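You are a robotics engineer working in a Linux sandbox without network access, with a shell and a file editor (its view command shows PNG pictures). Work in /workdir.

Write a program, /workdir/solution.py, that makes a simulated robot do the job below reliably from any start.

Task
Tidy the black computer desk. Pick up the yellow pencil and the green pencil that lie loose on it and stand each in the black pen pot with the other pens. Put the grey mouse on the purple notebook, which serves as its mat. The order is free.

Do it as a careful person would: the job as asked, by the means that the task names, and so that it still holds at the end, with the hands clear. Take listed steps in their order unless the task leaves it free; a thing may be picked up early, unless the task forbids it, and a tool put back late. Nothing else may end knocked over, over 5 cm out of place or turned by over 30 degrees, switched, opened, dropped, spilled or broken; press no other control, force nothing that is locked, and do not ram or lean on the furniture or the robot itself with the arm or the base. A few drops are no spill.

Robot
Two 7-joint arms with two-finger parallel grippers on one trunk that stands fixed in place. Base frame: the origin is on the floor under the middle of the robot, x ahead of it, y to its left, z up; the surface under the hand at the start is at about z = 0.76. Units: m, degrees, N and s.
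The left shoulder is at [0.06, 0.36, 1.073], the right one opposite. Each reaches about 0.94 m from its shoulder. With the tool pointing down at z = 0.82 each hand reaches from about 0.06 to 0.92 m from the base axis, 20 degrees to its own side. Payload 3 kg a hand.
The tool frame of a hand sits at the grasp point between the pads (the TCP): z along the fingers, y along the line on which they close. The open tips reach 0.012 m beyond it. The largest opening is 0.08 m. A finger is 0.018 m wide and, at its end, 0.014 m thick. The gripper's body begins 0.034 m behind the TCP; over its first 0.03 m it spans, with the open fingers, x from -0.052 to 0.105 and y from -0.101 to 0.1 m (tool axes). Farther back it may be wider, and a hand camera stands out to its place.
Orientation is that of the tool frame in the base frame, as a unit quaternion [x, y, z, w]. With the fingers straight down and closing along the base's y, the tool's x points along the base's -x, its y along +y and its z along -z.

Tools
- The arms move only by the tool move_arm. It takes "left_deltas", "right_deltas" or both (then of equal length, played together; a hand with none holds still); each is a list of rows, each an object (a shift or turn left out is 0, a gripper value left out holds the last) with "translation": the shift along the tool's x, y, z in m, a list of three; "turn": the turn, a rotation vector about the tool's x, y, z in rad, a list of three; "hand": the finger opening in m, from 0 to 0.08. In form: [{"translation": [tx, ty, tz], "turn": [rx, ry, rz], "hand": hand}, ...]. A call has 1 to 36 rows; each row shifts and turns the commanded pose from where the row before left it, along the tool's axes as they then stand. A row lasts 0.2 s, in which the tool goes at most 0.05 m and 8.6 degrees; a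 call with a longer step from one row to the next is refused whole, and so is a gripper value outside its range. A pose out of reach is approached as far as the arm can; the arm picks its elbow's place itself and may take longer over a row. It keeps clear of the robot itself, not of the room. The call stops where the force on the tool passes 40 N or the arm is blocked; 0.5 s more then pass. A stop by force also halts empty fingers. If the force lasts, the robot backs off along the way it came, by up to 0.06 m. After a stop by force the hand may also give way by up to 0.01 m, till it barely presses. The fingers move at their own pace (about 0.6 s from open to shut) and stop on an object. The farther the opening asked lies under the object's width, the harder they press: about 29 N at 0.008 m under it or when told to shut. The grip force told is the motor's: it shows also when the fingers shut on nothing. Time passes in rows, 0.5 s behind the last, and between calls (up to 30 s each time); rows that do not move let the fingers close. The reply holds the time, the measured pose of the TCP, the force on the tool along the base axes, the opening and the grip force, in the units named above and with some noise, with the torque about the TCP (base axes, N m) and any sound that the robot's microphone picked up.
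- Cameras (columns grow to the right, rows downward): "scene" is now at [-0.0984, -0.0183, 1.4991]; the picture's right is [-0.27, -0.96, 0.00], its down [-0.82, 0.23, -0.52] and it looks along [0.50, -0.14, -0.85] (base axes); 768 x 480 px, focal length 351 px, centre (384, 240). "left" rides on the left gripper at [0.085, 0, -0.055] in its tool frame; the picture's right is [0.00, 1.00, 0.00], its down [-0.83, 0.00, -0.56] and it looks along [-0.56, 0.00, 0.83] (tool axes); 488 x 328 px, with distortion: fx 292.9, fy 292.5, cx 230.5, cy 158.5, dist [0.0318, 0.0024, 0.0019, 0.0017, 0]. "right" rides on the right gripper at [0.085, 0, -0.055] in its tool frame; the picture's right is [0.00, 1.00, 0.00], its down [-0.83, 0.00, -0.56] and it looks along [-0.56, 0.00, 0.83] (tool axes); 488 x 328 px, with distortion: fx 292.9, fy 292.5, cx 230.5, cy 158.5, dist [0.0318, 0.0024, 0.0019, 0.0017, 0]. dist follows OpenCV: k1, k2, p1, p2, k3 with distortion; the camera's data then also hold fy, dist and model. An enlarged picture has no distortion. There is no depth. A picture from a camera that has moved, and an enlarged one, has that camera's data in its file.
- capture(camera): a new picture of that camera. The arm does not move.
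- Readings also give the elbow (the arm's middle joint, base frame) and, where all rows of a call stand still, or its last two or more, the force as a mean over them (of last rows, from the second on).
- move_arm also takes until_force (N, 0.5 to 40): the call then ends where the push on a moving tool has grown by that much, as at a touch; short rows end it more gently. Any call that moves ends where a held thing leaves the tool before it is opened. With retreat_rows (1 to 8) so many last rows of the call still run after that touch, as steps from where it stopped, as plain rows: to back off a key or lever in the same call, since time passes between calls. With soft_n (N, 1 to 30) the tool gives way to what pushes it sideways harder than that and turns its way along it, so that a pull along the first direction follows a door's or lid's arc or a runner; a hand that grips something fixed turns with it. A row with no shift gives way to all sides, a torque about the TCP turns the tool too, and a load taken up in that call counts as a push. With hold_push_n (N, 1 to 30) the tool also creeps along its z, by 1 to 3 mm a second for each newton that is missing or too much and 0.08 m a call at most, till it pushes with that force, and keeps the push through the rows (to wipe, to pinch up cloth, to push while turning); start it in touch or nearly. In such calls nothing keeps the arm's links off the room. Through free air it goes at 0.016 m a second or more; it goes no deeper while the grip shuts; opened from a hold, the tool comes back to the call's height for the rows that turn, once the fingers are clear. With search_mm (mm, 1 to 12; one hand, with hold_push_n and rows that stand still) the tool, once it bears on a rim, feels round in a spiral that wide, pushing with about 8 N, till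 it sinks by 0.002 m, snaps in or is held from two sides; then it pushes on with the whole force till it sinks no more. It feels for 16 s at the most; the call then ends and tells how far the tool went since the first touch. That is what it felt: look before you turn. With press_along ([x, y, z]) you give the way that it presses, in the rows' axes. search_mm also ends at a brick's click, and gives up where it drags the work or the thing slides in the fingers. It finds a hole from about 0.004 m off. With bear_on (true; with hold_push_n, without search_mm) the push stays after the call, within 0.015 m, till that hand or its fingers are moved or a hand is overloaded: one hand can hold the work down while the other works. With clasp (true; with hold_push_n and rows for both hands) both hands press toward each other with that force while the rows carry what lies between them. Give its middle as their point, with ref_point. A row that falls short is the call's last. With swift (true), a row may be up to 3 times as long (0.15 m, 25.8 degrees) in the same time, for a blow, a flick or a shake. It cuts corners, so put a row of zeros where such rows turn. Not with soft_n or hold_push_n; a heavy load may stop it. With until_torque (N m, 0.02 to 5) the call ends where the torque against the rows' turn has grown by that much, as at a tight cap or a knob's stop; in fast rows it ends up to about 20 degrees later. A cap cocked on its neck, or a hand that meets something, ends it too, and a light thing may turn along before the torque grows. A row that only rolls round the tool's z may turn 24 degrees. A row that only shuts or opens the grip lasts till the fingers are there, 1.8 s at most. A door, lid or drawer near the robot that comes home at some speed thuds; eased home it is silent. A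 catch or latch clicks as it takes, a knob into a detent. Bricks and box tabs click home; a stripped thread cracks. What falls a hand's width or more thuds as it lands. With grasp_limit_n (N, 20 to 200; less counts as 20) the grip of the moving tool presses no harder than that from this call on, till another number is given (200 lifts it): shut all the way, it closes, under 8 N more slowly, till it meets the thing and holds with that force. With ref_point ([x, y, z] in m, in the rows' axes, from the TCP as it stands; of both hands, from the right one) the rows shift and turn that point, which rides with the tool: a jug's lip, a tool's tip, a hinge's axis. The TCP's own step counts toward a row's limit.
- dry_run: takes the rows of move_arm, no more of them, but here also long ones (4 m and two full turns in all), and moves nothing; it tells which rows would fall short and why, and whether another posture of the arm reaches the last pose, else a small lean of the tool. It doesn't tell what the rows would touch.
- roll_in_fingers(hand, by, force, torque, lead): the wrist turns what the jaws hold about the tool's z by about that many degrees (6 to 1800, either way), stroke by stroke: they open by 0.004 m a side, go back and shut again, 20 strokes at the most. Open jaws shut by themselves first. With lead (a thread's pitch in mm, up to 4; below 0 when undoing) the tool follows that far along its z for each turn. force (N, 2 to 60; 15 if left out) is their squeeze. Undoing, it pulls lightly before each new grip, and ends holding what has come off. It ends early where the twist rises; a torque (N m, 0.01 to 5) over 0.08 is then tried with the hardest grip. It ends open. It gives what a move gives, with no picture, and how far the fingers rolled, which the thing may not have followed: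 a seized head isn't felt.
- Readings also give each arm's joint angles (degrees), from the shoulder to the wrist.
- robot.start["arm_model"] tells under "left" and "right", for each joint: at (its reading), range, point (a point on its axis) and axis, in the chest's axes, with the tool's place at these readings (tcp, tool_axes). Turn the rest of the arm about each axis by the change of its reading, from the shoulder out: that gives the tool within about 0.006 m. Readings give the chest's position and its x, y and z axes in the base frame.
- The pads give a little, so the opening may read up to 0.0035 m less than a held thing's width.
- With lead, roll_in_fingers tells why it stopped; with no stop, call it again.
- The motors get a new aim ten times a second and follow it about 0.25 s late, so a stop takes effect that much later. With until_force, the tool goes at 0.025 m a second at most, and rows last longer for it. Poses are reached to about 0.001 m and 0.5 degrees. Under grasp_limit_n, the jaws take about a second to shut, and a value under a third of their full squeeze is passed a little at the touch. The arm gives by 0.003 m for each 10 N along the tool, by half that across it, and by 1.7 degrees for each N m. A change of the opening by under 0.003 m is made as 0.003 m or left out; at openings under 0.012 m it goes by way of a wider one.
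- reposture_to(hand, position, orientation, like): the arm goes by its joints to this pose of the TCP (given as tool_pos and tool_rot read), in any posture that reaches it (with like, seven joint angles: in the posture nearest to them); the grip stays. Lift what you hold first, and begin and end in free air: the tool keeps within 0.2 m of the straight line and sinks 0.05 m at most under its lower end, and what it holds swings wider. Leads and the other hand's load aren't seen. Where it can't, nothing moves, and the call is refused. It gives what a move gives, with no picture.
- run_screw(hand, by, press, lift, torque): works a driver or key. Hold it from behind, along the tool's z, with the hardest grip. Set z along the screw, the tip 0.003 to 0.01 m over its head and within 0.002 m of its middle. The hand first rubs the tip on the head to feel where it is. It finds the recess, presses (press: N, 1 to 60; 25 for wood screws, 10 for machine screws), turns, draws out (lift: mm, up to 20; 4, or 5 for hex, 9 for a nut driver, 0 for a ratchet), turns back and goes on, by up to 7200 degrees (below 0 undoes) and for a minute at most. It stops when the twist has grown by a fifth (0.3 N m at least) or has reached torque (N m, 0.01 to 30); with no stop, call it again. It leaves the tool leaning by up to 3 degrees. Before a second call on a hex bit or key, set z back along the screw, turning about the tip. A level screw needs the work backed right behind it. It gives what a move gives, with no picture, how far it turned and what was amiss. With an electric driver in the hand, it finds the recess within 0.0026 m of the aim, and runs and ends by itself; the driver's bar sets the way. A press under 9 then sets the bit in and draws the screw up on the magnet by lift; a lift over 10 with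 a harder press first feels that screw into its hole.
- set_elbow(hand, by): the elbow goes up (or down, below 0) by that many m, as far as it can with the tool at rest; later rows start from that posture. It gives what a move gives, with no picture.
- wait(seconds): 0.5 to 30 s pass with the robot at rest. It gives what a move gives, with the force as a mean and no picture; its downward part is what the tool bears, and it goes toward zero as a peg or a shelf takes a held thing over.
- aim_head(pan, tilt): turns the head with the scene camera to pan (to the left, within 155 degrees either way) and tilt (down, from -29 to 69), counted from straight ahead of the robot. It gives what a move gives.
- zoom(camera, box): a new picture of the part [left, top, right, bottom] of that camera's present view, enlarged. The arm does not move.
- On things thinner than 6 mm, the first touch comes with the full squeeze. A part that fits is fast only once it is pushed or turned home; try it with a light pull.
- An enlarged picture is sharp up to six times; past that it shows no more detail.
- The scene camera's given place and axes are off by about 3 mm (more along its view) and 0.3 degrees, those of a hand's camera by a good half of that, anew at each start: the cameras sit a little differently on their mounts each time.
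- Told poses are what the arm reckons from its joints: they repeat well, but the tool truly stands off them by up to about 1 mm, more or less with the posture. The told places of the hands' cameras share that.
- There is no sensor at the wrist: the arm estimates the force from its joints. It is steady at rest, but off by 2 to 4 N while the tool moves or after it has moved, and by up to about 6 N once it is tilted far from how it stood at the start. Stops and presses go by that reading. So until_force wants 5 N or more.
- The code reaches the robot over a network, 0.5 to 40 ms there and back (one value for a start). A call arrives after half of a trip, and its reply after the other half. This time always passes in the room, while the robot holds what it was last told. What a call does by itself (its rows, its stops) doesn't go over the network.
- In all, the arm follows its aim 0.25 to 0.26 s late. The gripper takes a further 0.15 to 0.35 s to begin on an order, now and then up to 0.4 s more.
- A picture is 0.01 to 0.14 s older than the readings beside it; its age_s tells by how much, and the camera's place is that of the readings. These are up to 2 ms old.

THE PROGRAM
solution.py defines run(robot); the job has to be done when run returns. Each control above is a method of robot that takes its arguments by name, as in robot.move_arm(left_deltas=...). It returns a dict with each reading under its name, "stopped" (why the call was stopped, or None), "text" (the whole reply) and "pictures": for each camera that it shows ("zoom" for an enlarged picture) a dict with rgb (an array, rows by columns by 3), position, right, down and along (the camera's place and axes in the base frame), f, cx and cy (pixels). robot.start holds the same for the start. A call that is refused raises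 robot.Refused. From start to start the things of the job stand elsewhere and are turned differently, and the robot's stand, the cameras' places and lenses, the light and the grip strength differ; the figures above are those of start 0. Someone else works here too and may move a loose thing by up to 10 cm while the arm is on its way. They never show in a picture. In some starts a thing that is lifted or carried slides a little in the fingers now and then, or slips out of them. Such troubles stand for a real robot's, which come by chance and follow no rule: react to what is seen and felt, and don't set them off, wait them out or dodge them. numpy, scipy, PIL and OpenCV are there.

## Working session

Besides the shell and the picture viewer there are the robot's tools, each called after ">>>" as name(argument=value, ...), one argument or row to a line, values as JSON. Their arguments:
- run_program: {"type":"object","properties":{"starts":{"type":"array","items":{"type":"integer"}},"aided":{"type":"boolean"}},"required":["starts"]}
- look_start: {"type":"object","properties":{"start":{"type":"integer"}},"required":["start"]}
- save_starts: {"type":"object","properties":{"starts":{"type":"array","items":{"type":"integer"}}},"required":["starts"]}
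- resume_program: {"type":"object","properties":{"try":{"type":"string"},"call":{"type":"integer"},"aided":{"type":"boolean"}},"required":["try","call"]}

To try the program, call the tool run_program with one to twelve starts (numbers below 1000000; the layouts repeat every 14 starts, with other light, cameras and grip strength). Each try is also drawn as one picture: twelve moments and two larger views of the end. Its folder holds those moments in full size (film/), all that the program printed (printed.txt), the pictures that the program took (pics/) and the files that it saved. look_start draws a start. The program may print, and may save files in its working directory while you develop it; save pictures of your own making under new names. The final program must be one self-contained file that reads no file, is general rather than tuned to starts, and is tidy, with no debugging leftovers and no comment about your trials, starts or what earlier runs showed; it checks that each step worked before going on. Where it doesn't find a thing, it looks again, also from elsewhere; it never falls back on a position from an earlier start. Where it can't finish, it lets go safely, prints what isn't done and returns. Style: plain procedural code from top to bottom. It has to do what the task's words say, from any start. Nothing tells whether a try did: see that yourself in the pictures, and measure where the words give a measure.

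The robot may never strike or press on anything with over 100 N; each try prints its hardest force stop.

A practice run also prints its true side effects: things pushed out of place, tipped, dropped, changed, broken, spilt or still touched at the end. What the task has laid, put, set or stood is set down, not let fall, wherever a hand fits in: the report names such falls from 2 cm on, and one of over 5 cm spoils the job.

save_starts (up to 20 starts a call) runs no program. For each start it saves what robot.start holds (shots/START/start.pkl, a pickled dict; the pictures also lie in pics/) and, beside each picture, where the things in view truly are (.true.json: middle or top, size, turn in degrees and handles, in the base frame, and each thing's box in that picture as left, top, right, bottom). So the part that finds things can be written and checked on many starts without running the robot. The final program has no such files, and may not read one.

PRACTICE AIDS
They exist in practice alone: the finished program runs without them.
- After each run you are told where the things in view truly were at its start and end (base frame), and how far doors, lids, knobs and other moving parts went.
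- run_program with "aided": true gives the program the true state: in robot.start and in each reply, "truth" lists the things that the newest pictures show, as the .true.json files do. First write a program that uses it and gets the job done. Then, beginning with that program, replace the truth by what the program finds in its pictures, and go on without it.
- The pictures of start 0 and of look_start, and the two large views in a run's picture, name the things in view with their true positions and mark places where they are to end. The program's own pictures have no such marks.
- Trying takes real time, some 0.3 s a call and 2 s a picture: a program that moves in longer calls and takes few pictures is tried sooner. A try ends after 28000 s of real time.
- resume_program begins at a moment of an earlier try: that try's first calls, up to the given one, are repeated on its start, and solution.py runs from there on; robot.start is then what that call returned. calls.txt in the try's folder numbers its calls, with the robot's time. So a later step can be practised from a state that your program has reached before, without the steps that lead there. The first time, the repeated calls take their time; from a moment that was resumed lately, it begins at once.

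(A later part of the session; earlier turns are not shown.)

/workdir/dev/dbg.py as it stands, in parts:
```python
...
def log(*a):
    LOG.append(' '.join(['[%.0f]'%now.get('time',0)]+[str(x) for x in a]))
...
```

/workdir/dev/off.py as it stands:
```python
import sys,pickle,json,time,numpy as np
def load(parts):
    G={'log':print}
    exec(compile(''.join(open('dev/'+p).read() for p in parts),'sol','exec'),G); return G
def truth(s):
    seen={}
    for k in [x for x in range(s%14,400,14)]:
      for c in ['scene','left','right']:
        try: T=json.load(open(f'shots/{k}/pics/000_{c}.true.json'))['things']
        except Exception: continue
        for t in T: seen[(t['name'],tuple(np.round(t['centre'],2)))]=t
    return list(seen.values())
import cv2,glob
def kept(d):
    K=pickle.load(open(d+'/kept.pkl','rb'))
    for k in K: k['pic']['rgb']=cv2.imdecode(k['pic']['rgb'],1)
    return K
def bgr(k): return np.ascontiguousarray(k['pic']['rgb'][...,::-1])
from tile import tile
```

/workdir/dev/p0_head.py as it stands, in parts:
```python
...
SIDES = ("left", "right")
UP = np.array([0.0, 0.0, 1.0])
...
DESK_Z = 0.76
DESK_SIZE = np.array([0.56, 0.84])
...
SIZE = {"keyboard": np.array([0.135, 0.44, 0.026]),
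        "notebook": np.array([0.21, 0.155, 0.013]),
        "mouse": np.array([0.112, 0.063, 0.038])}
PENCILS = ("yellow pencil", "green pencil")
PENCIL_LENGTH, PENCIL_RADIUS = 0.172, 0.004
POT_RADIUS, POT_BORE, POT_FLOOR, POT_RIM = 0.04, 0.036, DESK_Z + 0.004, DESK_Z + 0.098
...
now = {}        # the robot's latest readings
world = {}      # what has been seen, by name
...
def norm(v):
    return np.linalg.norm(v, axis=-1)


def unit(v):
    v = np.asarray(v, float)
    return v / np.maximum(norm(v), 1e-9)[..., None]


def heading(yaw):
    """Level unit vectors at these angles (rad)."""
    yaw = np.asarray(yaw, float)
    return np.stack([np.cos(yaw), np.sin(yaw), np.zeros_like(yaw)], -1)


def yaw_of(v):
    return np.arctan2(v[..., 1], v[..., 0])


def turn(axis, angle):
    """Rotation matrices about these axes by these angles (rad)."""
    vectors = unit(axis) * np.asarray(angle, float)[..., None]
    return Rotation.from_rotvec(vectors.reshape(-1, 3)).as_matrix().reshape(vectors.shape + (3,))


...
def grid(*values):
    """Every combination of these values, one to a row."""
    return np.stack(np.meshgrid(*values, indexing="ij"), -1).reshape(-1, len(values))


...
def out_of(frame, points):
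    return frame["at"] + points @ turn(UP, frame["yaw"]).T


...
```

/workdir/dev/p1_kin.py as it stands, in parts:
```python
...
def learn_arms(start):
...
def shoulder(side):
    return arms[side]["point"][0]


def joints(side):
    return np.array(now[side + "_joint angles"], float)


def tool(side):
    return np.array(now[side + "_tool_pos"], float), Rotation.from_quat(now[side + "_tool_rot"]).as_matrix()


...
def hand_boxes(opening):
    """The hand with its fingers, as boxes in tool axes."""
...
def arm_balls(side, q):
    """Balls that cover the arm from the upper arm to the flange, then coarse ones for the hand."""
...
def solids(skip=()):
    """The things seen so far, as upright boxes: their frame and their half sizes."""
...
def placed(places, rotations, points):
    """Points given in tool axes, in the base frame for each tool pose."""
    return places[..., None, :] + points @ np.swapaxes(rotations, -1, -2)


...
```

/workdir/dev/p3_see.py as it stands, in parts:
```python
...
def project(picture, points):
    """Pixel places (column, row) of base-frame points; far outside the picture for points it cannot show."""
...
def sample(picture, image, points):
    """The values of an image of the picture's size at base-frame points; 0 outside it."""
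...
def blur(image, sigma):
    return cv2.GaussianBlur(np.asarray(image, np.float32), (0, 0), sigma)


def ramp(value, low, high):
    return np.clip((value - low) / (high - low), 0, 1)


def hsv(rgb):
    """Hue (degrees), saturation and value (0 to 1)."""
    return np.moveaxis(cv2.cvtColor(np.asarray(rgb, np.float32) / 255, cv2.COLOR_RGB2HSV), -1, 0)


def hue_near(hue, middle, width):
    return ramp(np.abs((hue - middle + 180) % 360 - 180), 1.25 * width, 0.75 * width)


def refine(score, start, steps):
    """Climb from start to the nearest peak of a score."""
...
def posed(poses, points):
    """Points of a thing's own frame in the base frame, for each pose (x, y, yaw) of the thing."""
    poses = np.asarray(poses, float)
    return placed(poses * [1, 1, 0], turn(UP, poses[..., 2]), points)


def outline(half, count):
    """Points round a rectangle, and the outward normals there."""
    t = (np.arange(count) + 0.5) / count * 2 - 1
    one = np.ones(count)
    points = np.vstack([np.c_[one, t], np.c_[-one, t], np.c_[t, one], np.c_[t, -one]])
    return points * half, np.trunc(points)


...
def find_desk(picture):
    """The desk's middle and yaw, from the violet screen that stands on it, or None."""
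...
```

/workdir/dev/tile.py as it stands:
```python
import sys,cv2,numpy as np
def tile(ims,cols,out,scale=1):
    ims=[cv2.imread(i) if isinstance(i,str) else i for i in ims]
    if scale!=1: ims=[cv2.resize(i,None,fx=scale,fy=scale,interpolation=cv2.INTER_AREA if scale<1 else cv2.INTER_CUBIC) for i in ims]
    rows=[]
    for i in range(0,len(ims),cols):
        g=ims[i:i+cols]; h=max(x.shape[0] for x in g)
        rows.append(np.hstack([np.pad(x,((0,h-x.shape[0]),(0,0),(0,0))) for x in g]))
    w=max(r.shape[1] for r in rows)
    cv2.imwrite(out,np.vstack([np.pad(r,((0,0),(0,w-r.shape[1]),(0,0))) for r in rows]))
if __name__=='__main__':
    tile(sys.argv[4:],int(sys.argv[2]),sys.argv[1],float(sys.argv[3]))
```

View /workdir/v/a.png

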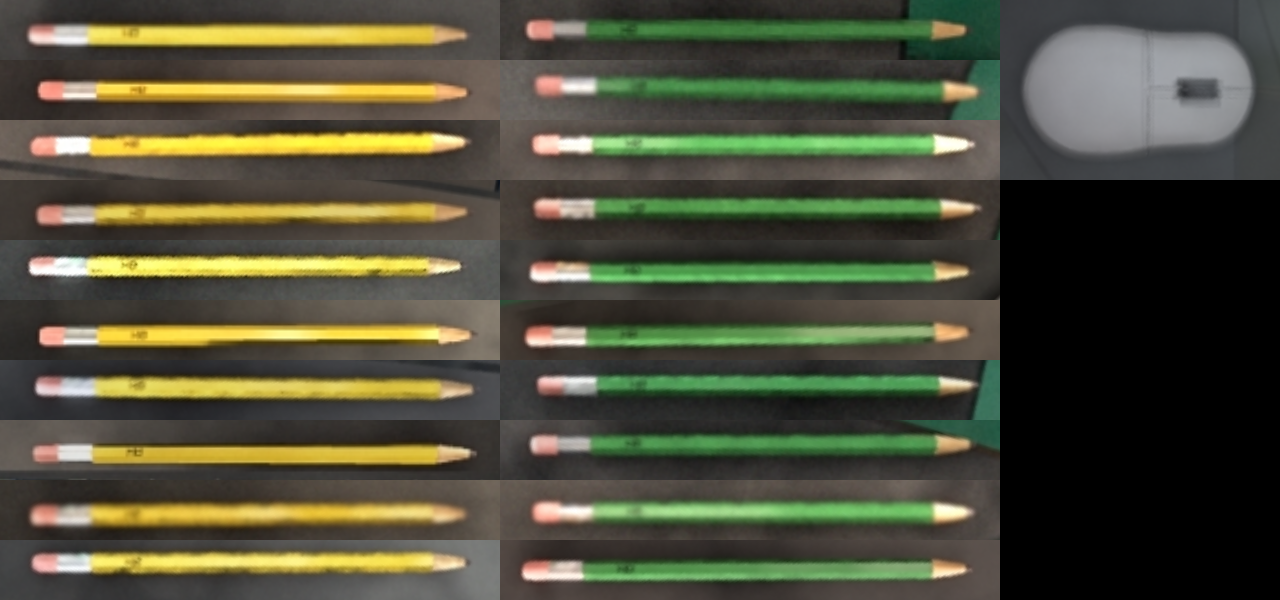

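```bash
cd /workdir
cat > dev/p4_find.py <<'E'
# ---------------------------------------------------------------- finding things in pictures

def prepare(picture):
    """Add to a picture its colours with the cast taken out, and the part that neither robot nor monitor hides."""
    rgb = blur(picture["rgb"], 0.7)
    _, saturation, value = hsv(rgb)
    grey = (saturation < 0.22) & (value > 0.1) & (value < 0.85)
    cast = np.median(rgb[grey] / rgb[grey].mean(1, keepdims=True), 0) if grey.mean() > 0.05 else 1
    picture["colour"] = rgb / cast
    picture["hsv"] = hsv(picture["colour"])
    picture["light"] = np.log(picture["colour"].mean(2) + 12)
    clear = np.ones(rgb.shape[:2], np.uint8)
    corners = grid(*[[-1, 1]] * 3)
    shapes = [out_of(solids()[0][0], corners * solids()[0][1])] if "desk" in world else []
    for side in SIDES:
        shapes += [placed(*tool(side), (high + low + corners * (high - low)) / 2)
                   for low, high in hand_boxes(now[side + "_width"])]
        centres, radii = arm_balls(side, joints(side)[None])
        base = [(shoulder(side) - drop * UP, 0.09) for drop in (0, 0.08, 0.16, 0.24)]
        shapes += [centre + radius * unit(grid(*[[-1, 0, 1]] * 3)) for centre, radius in [*zip(centres[0], radii[:-4]), *base]]
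    for shape in shapes:
        if np.all((shape - picture["position"]) @ picture["along"] > 0.011):
            cv2.fillConvexPoly(clear, cv2.convexHull(project(picture, shape).astype(np.int32)), 0)
    picture["clear"] = clear.astype(np.float32)
    return picture


def likeness(picture, colour):
    """How much each pixel looks like a colour, from 0 to 1."""
    hue, saturation, value = picture["hsv"]
    if colour == "white":
        return ramp(saturation, 0.25, 0.15) * ramp(value / np.median(value), 1.4, 1.9)
    if colour == "black":
        return ramp(saturation, 0.45, 0.3) * ramp(value / np.median(value), 0.95, 0.5)
    middle, width, least = {"yellow pencil": (53, 14, 0.3), "green pencil": (112, 24, 0.2), "purple": (284, 26, 0.1),
                            "red": (2, 16, 0.4), "blue": (219, 15, 0.35)}[colour]
    return hue_near(hue, middle, width) * ramp(saturation, 0.7 * least, 1.3 * least) * ramp(value, 0.08, 0.16)


def pixel_size(picture, place):
    return norm(place - picture["position"]) / picture["f"]


def desk_map(height, cell, margin=0.05):
    """A grid of points over the desk."""
    half = DESK_SIZE / 2 + margin
    x, y = (np.arange(-h, h, cell) for h in half)
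    return out_of(world["desk"], grid(x, y, [height])).reshape(len(x), len(y), 3)


def best_matches(picture, image, points, weights, cell, count, turns):
    """The poses (x, y, yaw) on the desk at which weighted points of a thing gather most of an image."""
    places = desk_map(points[0, 2] - DESK_Z, cell)
    flat = cv2.resize(sample(picture, image, desk_map(points[0, 2] - DESK_Z, cell / 2)), places.shape[1::-1],
                      interpolation=cv2.INTER_AREA)
    reach = int(norm(points[:, :2]).max() / cell) + 2
    scores = []
    for yaw in turns:
        kernel = np.zeros((2 * reach + 1,) * 2, np.float32)
        cells = np.round((points @ turn(UP, yaw).T)[:, :2] / cell).astype(int) + reach
        np.add.at(kernel, tuple(cells.T), weights)
        scores.append(cv2.filter2D(flat, -1, kernel, borderType=cv2.BORDER_CONSTANT))
    best, which = np.max(scores, 0), np.argmax(scores, 0)
    peaks = np.argwhere((best == ndimage.maximum_filter(best, int(0.04 / cell))) & (best > 0))
    peaks = peaks[np.argsort(-best[tuple(peaks.T)])[:count]]
    return [np.r_[places[i, j, :2], world["desk"]["yaw"] + turns[which[i, j]]] for i, j in peaks]


def level(points, height):
    return np.c_[points, np.full(len(points), DESK_Z + height)]


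def as_thing(pose):
    return {"at": np.r_[pose[:2], DESK_Z], "yaw": pose[2]}


def find_notebook(picture):
    half, top = SIZE["notebook"][:2] / 2, SIZE["notebook"][2]
    evidence = (2 * likeness(picture, "purple") - 1) * picture["clear"]
    inside = grid(np.linspace(-0.95, 0.95, 20), np.linspace(-0.95, 0.95, 15)) * half
    edge, normals = outline(half, 16)
    points = level(np.vstack([inside, edge - 0.004 * normals, edge + 0.004 * normals]), top)
    weights = np.r_[np.ones(len(inside)), np.full(len(edge), 1.5), np.full(len(edge), -1.5)]
    weights /= np.abs(weights).sum()
    for pose in best_matches(picture, evidence, points, weights, 0.006, 1, np.radians(np.arange(0, 180, 5))):
        soft = blur(evidence, 0.003 / pixel_size(picture, as_thing(pose)["at"]))
        pose, score = refine(lambda x: sample(picture, soft, posed(x, points)) @ weights, pose, [0.005, 0.005, 0.05])
        if score > 0.45:
            return as_thing(pose) | {"score": score}
    return None


def find_keyboard(picture, guess=None):
    """The keyboard: a light frame round a field of keys. With a guess, only that is refined."""
    half = SIZE["keyboard"][:2] / 2
    edge, normals = outline(half - 0.008, 24)
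    edge = edge + 0.008 * normals
    rise = 0.014 + 0.04 * edge[:, 0]
    if guess:
        poses = [np.r_[guess["at"][:2], guess["yaw"]]]
    else:
        scale = pixel_size(picture, world["desk"]["at"])
        detail = blur(np.abs(picture["light"] - blur(picture["light"], 0.004 / scale)).clip(0, 0.2), 0.004 / scale)
        inside = grid(np.linspace(-0.9, 0.9, 8), np.linspace(-0.97, 0.97, 24)) * half
        points = level(np.vstack([inside, edge + 0.018 * normals]), 0.02)
        weights = np.r_[np.ones(len(inside)) / len(inside), -0.7 * np.ones(len(edge)) / len(edge)]
        poses = best_matches(picture, (detail - 0.03) * picture["clear"], points, weights, 0.005, 1, np.radians(np.arange(-90, 90, 3)))

    def contrast(pose, reach):
        pairs = posed(pose, np.vstack([level(edge + s * normals, rise) for s in (-reach, reach)])).reshape(pose.shape[:-1] + (2, -1, 3))
        light, clear = sample(picture, picture["light"], pairs), sample(picture, picture["clear"], pairs).min(-2)
        return np.sum(np.clip((light[..., 0, :] - light[..., 1, :]) / 0.4, -0.3, 1) * clear, -1) / len(edge)

    for pose in poses:
        near = pose + grid(np.arange(-0.015, 0.016, 0.003), np.arange(-0.015, 0.016, 0.003), np.arange(-0.04, 0.05, 0.02))
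        pose = near[np.argmax(contrast(near, 0.003))]
        pose, score = refine(lambda x: contrast(x, 0.002), pose, [0.002, 0.002, 0.01])
        if score > (0.1 if guess else 0.25):
            return as_thing(pose) | {"score": score}
    return None


def mouse_outline(sight=-UP):
    """The mouse's outline as seen along a line of sight, carried to the height of its waist, and its normals."""
    angles = np.arange(48) * np.pi / 24
    normals = heading(angles)[:, :2]
    x = np.array([-0.056, -0.052, -0.046, -0.034, -0.02, -0.005, 0.032, 0.044, 0.051, 0.056])
    y = np.array([0.002, 0.015, 0.023, 0.030, 0.0315, 0.0305, 0.027, 0.023, 0.016, 0.002])
    waist = np.c_[np.r_[x, x], np.r_[y, -y]]
    lean = -sight[:2] / sight[2]
    shape = np.vstack([waist * scale + [shift, 0] + lean * rise
                       for scale, shift, rise in ((0.95, 0, -0.01), (1, 0, 0), (0.8, -0.003, 0.014), (0.35, -0.012, 0.025))])
    hull = cv2.convexHull(shape.astype(np.float32), clockwise=False)[:, 0].astype(float)
    sides = np.roll(hull, -1, 0) - hull
    run = np.r_[0, np.cumsum(norm(sides))]
    stations = angles / (2 * np.pi) * run[-1]
    index = np.searchsorted(run, stations, "right") - 1
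    along = unit(sides[index])
    return hull[index] + along * (stations - run[index])[:, None], along[:, ::-1] * [1, -1]


def find_mouse(picture, floor=0.0):
    """The mouse, lying on something that high above the desk: a smooth grey oval with a dark wheel."""
    _, saturation, value = picture["hsv"]
    grey = picture["light"] - 1.2 * ramp(saturation, 0.12, 0.3)
    height = floor + 0.012
    edge, normals = mouse_outline()
    inside = np.vstack([edge * 0.8, edge * 0.5])
    points = level(np.vstack([inside, edge + 0.008 * normals, edge + 0.014 * normals]), height + 0.006)
    weights = np.r_[np.ones(len(inside)), -np.ones(len(inside))]
    relative = np.clip(grey - np.median(picture["light"]), -0.2, 0.9) * picture["clear"]

    def fit(pose, reach):
        sight = (as_thing(pose)["at"] - picture["position"]) @ turn(UP, pose[2])
        edge, normals = mouse_outline(sight)
        pairs = posed(pose, level(np.vstack([edge - reach * normals, edge + reach * normals]), height)).reshape(2, -1, 3)
        light, clear = sample(picture, grey, pairs), sample(picture, picture["clear"], pairs).min(0)
        return np.mean(np.tanh((light[0] - light[1]) / 0.4) * clear)

    def looks(pose):
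        """How dark the wheel is against the shell, and how even the shell is."""
        shell = posed(pose, level(grid(np.linspace(-0.04, 0, 9), np.linspace(-0.014, 0.014, 7)), floor + 0.034))
        wheel = posed(pose, level(grid(np.linspace(0.022, 0.036, 5), [-0.002, 0, 0.002]), floor + 0.03))
        shell = sample(picture, grey, shell)
        return np.median(shell) - np.percentile(sample(picture, picture["light"], wheel), 20), np.std(shell)

    fits = []
    for start in best_matches(picture, relative, points, weights, 0.004, 4, np.radians(np.arange(0, 180, 10))):
        for flip in (0, np.pi):
            pose, _ = refine(lambda x: fit(x, 0.006), start + [0, 0, flip], [0.005, 0.005, 0.15])
            pose, score = refine(lambda x: fit(x, 0.0025), pose, [0.002, 0.002, 0.05])
            wheel, uneven = looks(pose)
            fits.append((score + 0.3 * np.clip(wheel, 0, 0.6) - 2 * max(uneven - 0.12, 0), *pose))
    if fits and max(fits)[0] > 0.5:
        return as_thing(np.array(max(fits)[1:])) | {"score": max(fits)[0]}
    return None


def trace_pencil(picture, name, a, b):
    """Follow a pencil's paint near the line from a to b. Gives its first and last place and its share of the way."""
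    paint = likeness(picture, name) * picture["clear"]
    for half_width in (0.011, 0.007, 0.007):
        axis = unit(b - a)
        across = unit(np.cross(axis, (a + b) / 2 - picture["position"]))
        s = np.arange(-0.06, norm(b - a) + 0.06, 0.0005)
        t = np.linspace(-half_width, half_width, 41)
        strip = sample(picture, paint, a + s[:, None, None] * axis + t[:, None] * across)
        width = strip.sum(1) * (t[1] - t[0])
        on = (width > 0.0025) & (width < 0.0125)
        labels, count = ndimage.label(ndimage.binary_closing(ndimage.binary_opening(on, np.ones(6)), np.ones(50)))
        if not count:
            return None
        on &= labels == 1 + np.argmax(np.bincount(labels)[1:])
        offset = strip[on] @ t / strip[on].sum(1)
        line = np.polyfit(s[on], offset, 1, w=np.minimum(width[on], 0.008) ** 2)
        a, b = (a + end * axis + np.polyval(line, end) * across for end in s[on][[0, -1]])
    return a, b, np.sum(on) * 0.0005 / max(norm(b - a), 1e-3)


def find_pencil(picture, name, height=PENCIL_RADIUS):
    """The ends of a pencil's paint, the eraser's side first, as if it lay level at that height."""
    along = np.linspace(-0.066, 0.066, 45)
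    points = level(grid(along, [0, -0.011, 0.011]), height)
    weights = np.tile([1, -0.7, -0.7], len(along)) / len(along)
    paint = likeness(picture, name) * picture["clear"]
    for pose in best_matches(picture, paint, points, weights, 0.003, 3, np.radians(np.arange(0, 180, 3))):
        found = trace_pencil(picture, name, *posed(pose, level(np.array([[-0.069, 0], [0.069, 0]]), height)))
        if not found or not 0.1 < norm(found[1] - found[0]) < 0.175 or found[2] < 0.7:
            continue
        ends = np.array(found[:2])
        outward = unit(ends - ends[::-1])
        beyond = ends[:, None] + outward[:, None] * np.linspace(0.016, 0.022, 5)[:, None]
        colour = sample(picture, picture["colour"], beyond)
        pink = np.mean(colour[..., 0] - colour[..., 1:].max(-1), 1)
        return ends if pink[0] > pink[1] else ends[::-1]
    return None


def ring_score(picture, centres):
    """How clearly the pot's rim and foot show in a picture, for these places of its middle."""
    scale = pixel_size(picture, centres.reshape(-1, 3)[0] + 0.1 * UP)
    light = blur(picture["light"], max(0.0004 / scale, 0.5))
    radial = heading(np.arange(60) * np.pi / 30)
    tangent = np.cross(UP, radial)
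    total = 0
    for radius, z, weight in ((POT_RADIUS, POT_RIM - 0.001, 1), (POT_RADIUS - 0.003, POT_RIM, 0.7), (POT_RADIUS, DESK_Z + 0.002, 0.4)):
        ring = centres[..., None, :] * [1, 1, 0] + radius * radial + z * UP
        across, along = (np.abs(sample(picture, light, ring + step) - sample(picture, light, ring - step))
                         for step in (0.001 * radial, 0.001 * tangent))
        total = total + weight * np.mean(np.tanh((across - along) / 0.1), -1)
    return total


def fit_pot(pictures, guess, reach):
    """The pot's middle within reach of a guess, and how clearly it shows."""
    for cell in (0.002, 0.0005):
        offsets = np.arange(-reach, reach + 1e-6, cell)
        centres = guess + grid(offsets, offsets, [0])
        scores = np.mean([ring_score(picture, centres) for picture in pictures], 0)
        guess, reach = centres[np.argmax(scores)], 0.003
    return guess, scores.max()


def spot_pot(picture):
    """Roughly where the pot is, by the red of its pens, or None."""
    places = desk_map(0, 0.01, 0)
    red = likeness(picture, "red")
    scale = pixel_size(picture, world["desk"]["at"])
    column = places[:, :, None] + np.linspace(0.01, 0.135, 8)[:, None] * UP
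    scores = np.sqrt(sample(picture, blur(red, 0.015 / scale), column)).mean(-1)
    return places[np.unravel_index(np.argmax(scores), scores.shape)] if scores.max() > 0.15 else None


E
cat > dev/t6.py <<'E'
from off import *
G=load(['p0_head.py','p1_kin.py','p2_move.py','p3_see.py','p4_find.py']); G['log']=lambda *a:0; globals().update(G)
D=sorted(glob.glob('runs/009_*')+glob.glob('runs/010_*'))
def setup(d,K):
    s=int(d.split('start')[1]); learn_arms(pickle.load(open(f'shots/{s}/start.pkl','rb'))); world.clear()
    world['desk']=find_desk([k for k in K if k['tag']=='head'][0]['pic']); return truth(s)
def use(k): now.update(k['now']); return prepare(k['pic'])
def err(f,t,off,mod):
    if f is None: return 'None'
    e=(f['at'][:2]-t['centre'][:2])*1000; a=(np.degrees(f['yaw'])-t['yaw']-off+mod/2)%mod-mod/2
    return '(%.0f %.0f %.0f° s%.2f)'%(e[0],e[1],a,f['score'])
def perr(e,T):
    if e is None: return 'None'
    ax=unit(e[1]-e[0]); c=e.mean(0)-0.006*ax
    t=min([t for t in T if t['name']=='pencil'],key=lambda t:norm(c-t['centre'])); x=(c-t['centre'])*1000
    return '(%.0f %.0f %.0f° L%.0f)'%(x[0],x[1],(np.degrees(yaw_of(ax))-t['yaw']+180)%360-180,norm(e[1]-e[0])*1000)
if __name__=='__main__':
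  for d in D:
    K=kept(d); T=setup(d,K); g=lambda n:[t for t in T if t['name']==n][0]; o=[d[-2:]]
    for k in K:
        if k['tag'] not in sys.argv[1:]: continue
        p=use(k); t0=time.time()
        if k['tag'] in('head','half','notebook'): o.append('nb'+err(find_notebook(p),g('notebook'),90,180))
        if k['tag'] in('head','half'): o.append('kb'+err(find_keyboard(p),g('keyboard'),90,180))
        if k['tag'] in('head','half','mouse'): o.append('m'+err(find_mouse(p),g('computer mouse'),90,360))
        for n in PENCILS:
            if k['tag'] in('head','half',n): o.append(n[0]+perr(find_pencil(p,n),T))
        if k['tag']=='yellow pencil':
            t=g('keyboard'); o.append('kb'+err(find_keyboard(p,{'at':np.array(t['centre'])+[0.007,-0.006,0],'yaw':np.radians(t['yaw']+91)}),t,90,180))
        if k['tag'] in('head',):
            x=spot_pot(p); o.append('pot'+str(None if x is None else ((x-g('pen pot')['centre'])[:2]*1000).round()))
    print(' '.join(o),'%.1fs'%(time.time()-t0))
E
python3 dev/t6.py head; python3 dev/t6.py half
```

```text
t0 nb(-7 -0 0° s0.75) kb(7 0 0° s0.80) m(7 -8 0° s1.04) y(1 1 1° L139) g(2 4 1° L133) pot[-11.  -2.] 1.1s
12 nb(-14 -5 -1° s0.75) kb(6 -3 -0° s0.83) m(9 -8 -4° s1.00) yNone g(20 -4 3° L108) pot[28. 30.] 1.1s
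t5 nbNone kbNone mNone y(4 20 -179° L125) g(-5 4 0° L124) pot[27. 10.] 1.0s
15 nb(-14 -3 -0° s0.75) kb(1 4 -0° s0.83) mNone y(-2 5 -0° L138) g(-6 5 -0° L152) pot[-3. 27.] 1.0s
16 nb(-10 -0 -0° s0.76) kb(-3 3 -0° s0.95) m(3 2 1° s1.02) yNone g(1 10 0° L149) pot[ 27. -33.] 1.1s
17 nb(-14 -5 -1° s0.74) kb(-0 -0 -1° s0.78) m(-4 -4 -4° s1.04) yNone g(2 1 -0° L130) pot[-53.  -8.] 1.0s
18 nb(-6 -7 1° s0.71) kb(2 -0 -1° s0.83) m(1 -4 -2° s0.96) yNone g(1 0 -1° L133) pot[  3. -13.] 1.0s
20 nb(-18 -4 1° s0.74) kb(-2 3 0° s0.78) m(-1 3 -4° s0.82) y(-7 -17 2° L100) g(-16 -5 -180° L123) pot[46.  0.] 1.1s
21 nb(-14 -7 0° s0.75) kb(5 -6 -0° s0.84) m(11 -11 -4° s0.96) y(1 -5 -5° L133) gNone pot[ 4. 13.] 1.0s
22 nb(-11 -5 -1° s0.80) kb(3 -5 0° s0.79) m(8 -16 -178° s0.71) yNone g(-7 -9 1° L117) pot[11. 11.] 1.0s
23 nb(-15 2 -1° s0.71) kb(1 1 -0° s0.77) m(0 0 -2° s0.74) yNone g(-5 2 -1° L123) pot[ 6. 24.] 1.0s
24 nb(-4 6 0° s0.67) kb(14 2 0° s0.81) m(17 -2 -0° s0.77) y(10 18 2° L105) g(10 4 0° L132) pot[ 4. -7.] 1.1s
25 nb(-2 -7 -1° s0.75) kb(7 -0 -0° s0.77) m(9 -5 1° s0.73) yNone g(3 2 0° L128) pot[5. 9.] 1.0s
t0 nbNone kb(3 -4 0° s0.49) m(7 -8 2° s1.12) yNone gNone nbNone kb(3 0 0° s0.79) mNone y(2 0 0° L138) g(2 3 1° L136) 1.1s
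12 nbNone kbNone m(9 -8 -3° s1.13) y(3 -16 180° L136) gNone nb(2 -2 -0° s0.73) kb(4 -3 0° s0.90) m(196 804 95° s0.60) y(2 -3 -0° L138) g(6 -4 0° L136) 1.1s
t5 nbNone kbNone m(296 -65 -142° s0.56) yNone gNone nbNone kb(29 39 -0° s0.31) m(380 61 -141° s0.58) y(4 19 -179° L124) g(-5 4 0° L134) 1.1s
15 nbNone kb(-3 -34 -0° s0.26) m(-0 2 0° s0.57) y(-3 4 -0° L137) gNone nbNone kb(-3 3 -0° s0.88) m(220 677 156° s0.64) y(-3 4 -0° L138) g(1 4 -0° L137) 1.0s
16 nbNone kb(-3 -71 -0° s0.44) m(3 2 2° s1.03) y(-2 4 0° L136) gNone nb(-9 1 -1° s0.75) kb(-4 1 -0° s0.67) mNone y(-2 4 0° L136) g(-2 2 0° L135) 1.1s
17 nbNone kb(-4 -52 -1° s0.27) m(-5 -4 -4° s1.15) y(-5 0 -1° L138) gNone nb(-8 -1 -2° s0.68) kb(-3 0 -1° s0.56) mNone y(-4 -0 -1° L138) g(3 1 -0° L137) 1.0s
18 nbNone kb(-1 -1 -0° s0.62) m(1 -4 -3° s1.09) y(-3 0 -1° L138) gNone nb(2 -4 1° s0.69) kb(-0 137 -0° s0.35) mNone yNone g(0 -1 -1° L135) 1.0s
20 nbNone kb(-6 -57 0° s0.32) m(-1 3 -4° s1.10) y(-7 3 0° L137) gNone nbNone kb(-6 2 0° s0.86) mNone y(-6 2 0° L138) g(-6 4 0° L134) 1.0s
21 nbNone kb(2 -54 0° s0.43) m(10 -11 -3° s1.05) y(0 -6 0° L138) gNone nb(-11 -8 -1° s0.74) kb(2 -5 0° s0.64) mNone y(1 -6 0° L137) g(-0 -5 -0° L135) 1.0s
22 nbNone kb(-2 -7 0° s0.59) mNone y(-2 -4 0° L138) gNone nb(-8 -5 -0° s0.55) kb(-2 -5 0° s0.60) m(363 733 -124° s0.52) y(-2 -4 0° L138) g(-5 -5 -0° L133) 1.1s
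23 nbNone kb(-4 -10 -0° s0.29) m(-0 -1 -3° s0.87) y(-5 2 -0° L137) gNone nbNone kb(-4 1 -0° s0.59) mNone yNone g(1 0 -1° L134) 1.0s
24 nbNone kb(10 -40 0° s0.31) m(18 -2 -1° s0.78) y(7 2 -0° L137) gNone nbNone kb(10 3 0° s0.74) m(205 700 158° s0.62) y(7 2 -0° L137) g(10 4 0° L136) 1.1s
25 nbNone kb(3 -1 -0° s0.61) m(9 -5 2° s0.75) y(2 -0 0° L139) gNone nb(4 -5 0° s0.64) kb(3 78 -0° s0.34) mNone y(2 8 0° L121) g(3 2 -0° L135) 1.1s
```

```bash
cd /workdir; ls -la . dev; wc -l dev/*.py
```

```text
.:
total 80
drwxr-xr-x  8 agent agent  4096 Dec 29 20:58 .
drwxr-xr-x 22 root  root   4096 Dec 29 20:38 ..
drwxr-xr-x  2 agent agent  4096 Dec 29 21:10 dev
-rw-r--r--  1 agent agent   377 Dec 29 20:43 mont.py
drwxr-xr-x  2 agent agent  4096 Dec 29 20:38 pics
drwxr-xr-x 21 agent agent  4096 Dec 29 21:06 runs
drwxr-xr-x 50 agent agent  4096 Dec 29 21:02 shots
-rw-r--r--  1 agent agent 35360 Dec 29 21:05 solution.py
drwxr-xr-x  3 agent agent  4096 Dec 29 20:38 start0
-rw-r--r--  1 agent agent   697 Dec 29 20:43 tab.py
drwxr-xr-x  2 agent agent  4096 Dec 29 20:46 v

dev:
total 120
drwxr-xr-x 2 agent agent  4096 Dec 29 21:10 .
drwxr-xr-x 8 agent agent  4096 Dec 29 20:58 ..
-rw-r--r-- 1 agent agent  1375 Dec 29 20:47 base.py
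-rw-r--r-- 1 agent agent  1228 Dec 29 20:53 cam.py
-rw-r--r-- 1 agent agent   659 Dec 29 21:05 dbg.py
-rw-r--r-- 1 agent agent   531 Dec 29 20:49 kin.py
-rw-r--r-- 1 agent agent   734 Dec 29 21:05 off.py
-rw-r--r-- 1 agent agent  3909 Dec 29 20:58 p0_head.py
-rw-r--r-- 1 agent agent 14329 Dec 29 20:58 p1_kin.py
-rw-r--r-- 1 agent agent  3989 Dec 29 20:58 p2_move.py
-rw-r--r-- 1 agent agent  5579 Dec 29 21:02 p3_see.py
-rw-r--r-- 1 agent agent 13629 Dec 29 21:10 p4_find.py
-rw-r--r-- 1 agent agent  4498 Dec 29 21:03 p5_look.py
-rw-r--r-- 1 agent agent   494 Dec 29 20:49 pens.py
-rw-r--r-- 1 agent agent   975 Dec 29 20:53 t1.py
-rw-r--r-- 1 agent agent  1525 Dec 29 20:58 t2.py
-rw-r--r-- 1 agent agent   539 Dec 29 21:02 t3.py
-rw-r--r-- 1 agent agent   435 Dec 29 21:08 t4.py
-rw-r--r-- 1 agent agent  2408 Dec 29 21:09 t5.py
-rw-r--r-- 1 agent agent  2026 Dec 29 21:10 t6.py
-rw-r--r-- 1 agent agent   668 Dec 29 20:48 tile.py
-rw-r--r-- 1 agent agent  2397 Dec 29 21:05 x_collect.py
   29 dev/base.py
   22 dev/cam.py
    9 dev/dbg.py
    9 dev/kin.py
   19 dev/off.py
  111 dev/p0_head.py
  278 dev/p1_kin.py
   96 dev/p2_move.py
  123 dev/p3_see.py
  253 dev/p4_find.py
   97 dev/p5_look.py
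   10 dev/pens.py
   18 dev/t1.py
   20 dev/t2.py
   12 dev/t3.py
   12 dev/t4.py
   28 dev/t5.py
   32 dev/t6.py
   12 dev/tile.py
   43 dev/x_collect.py
 1233 total
```

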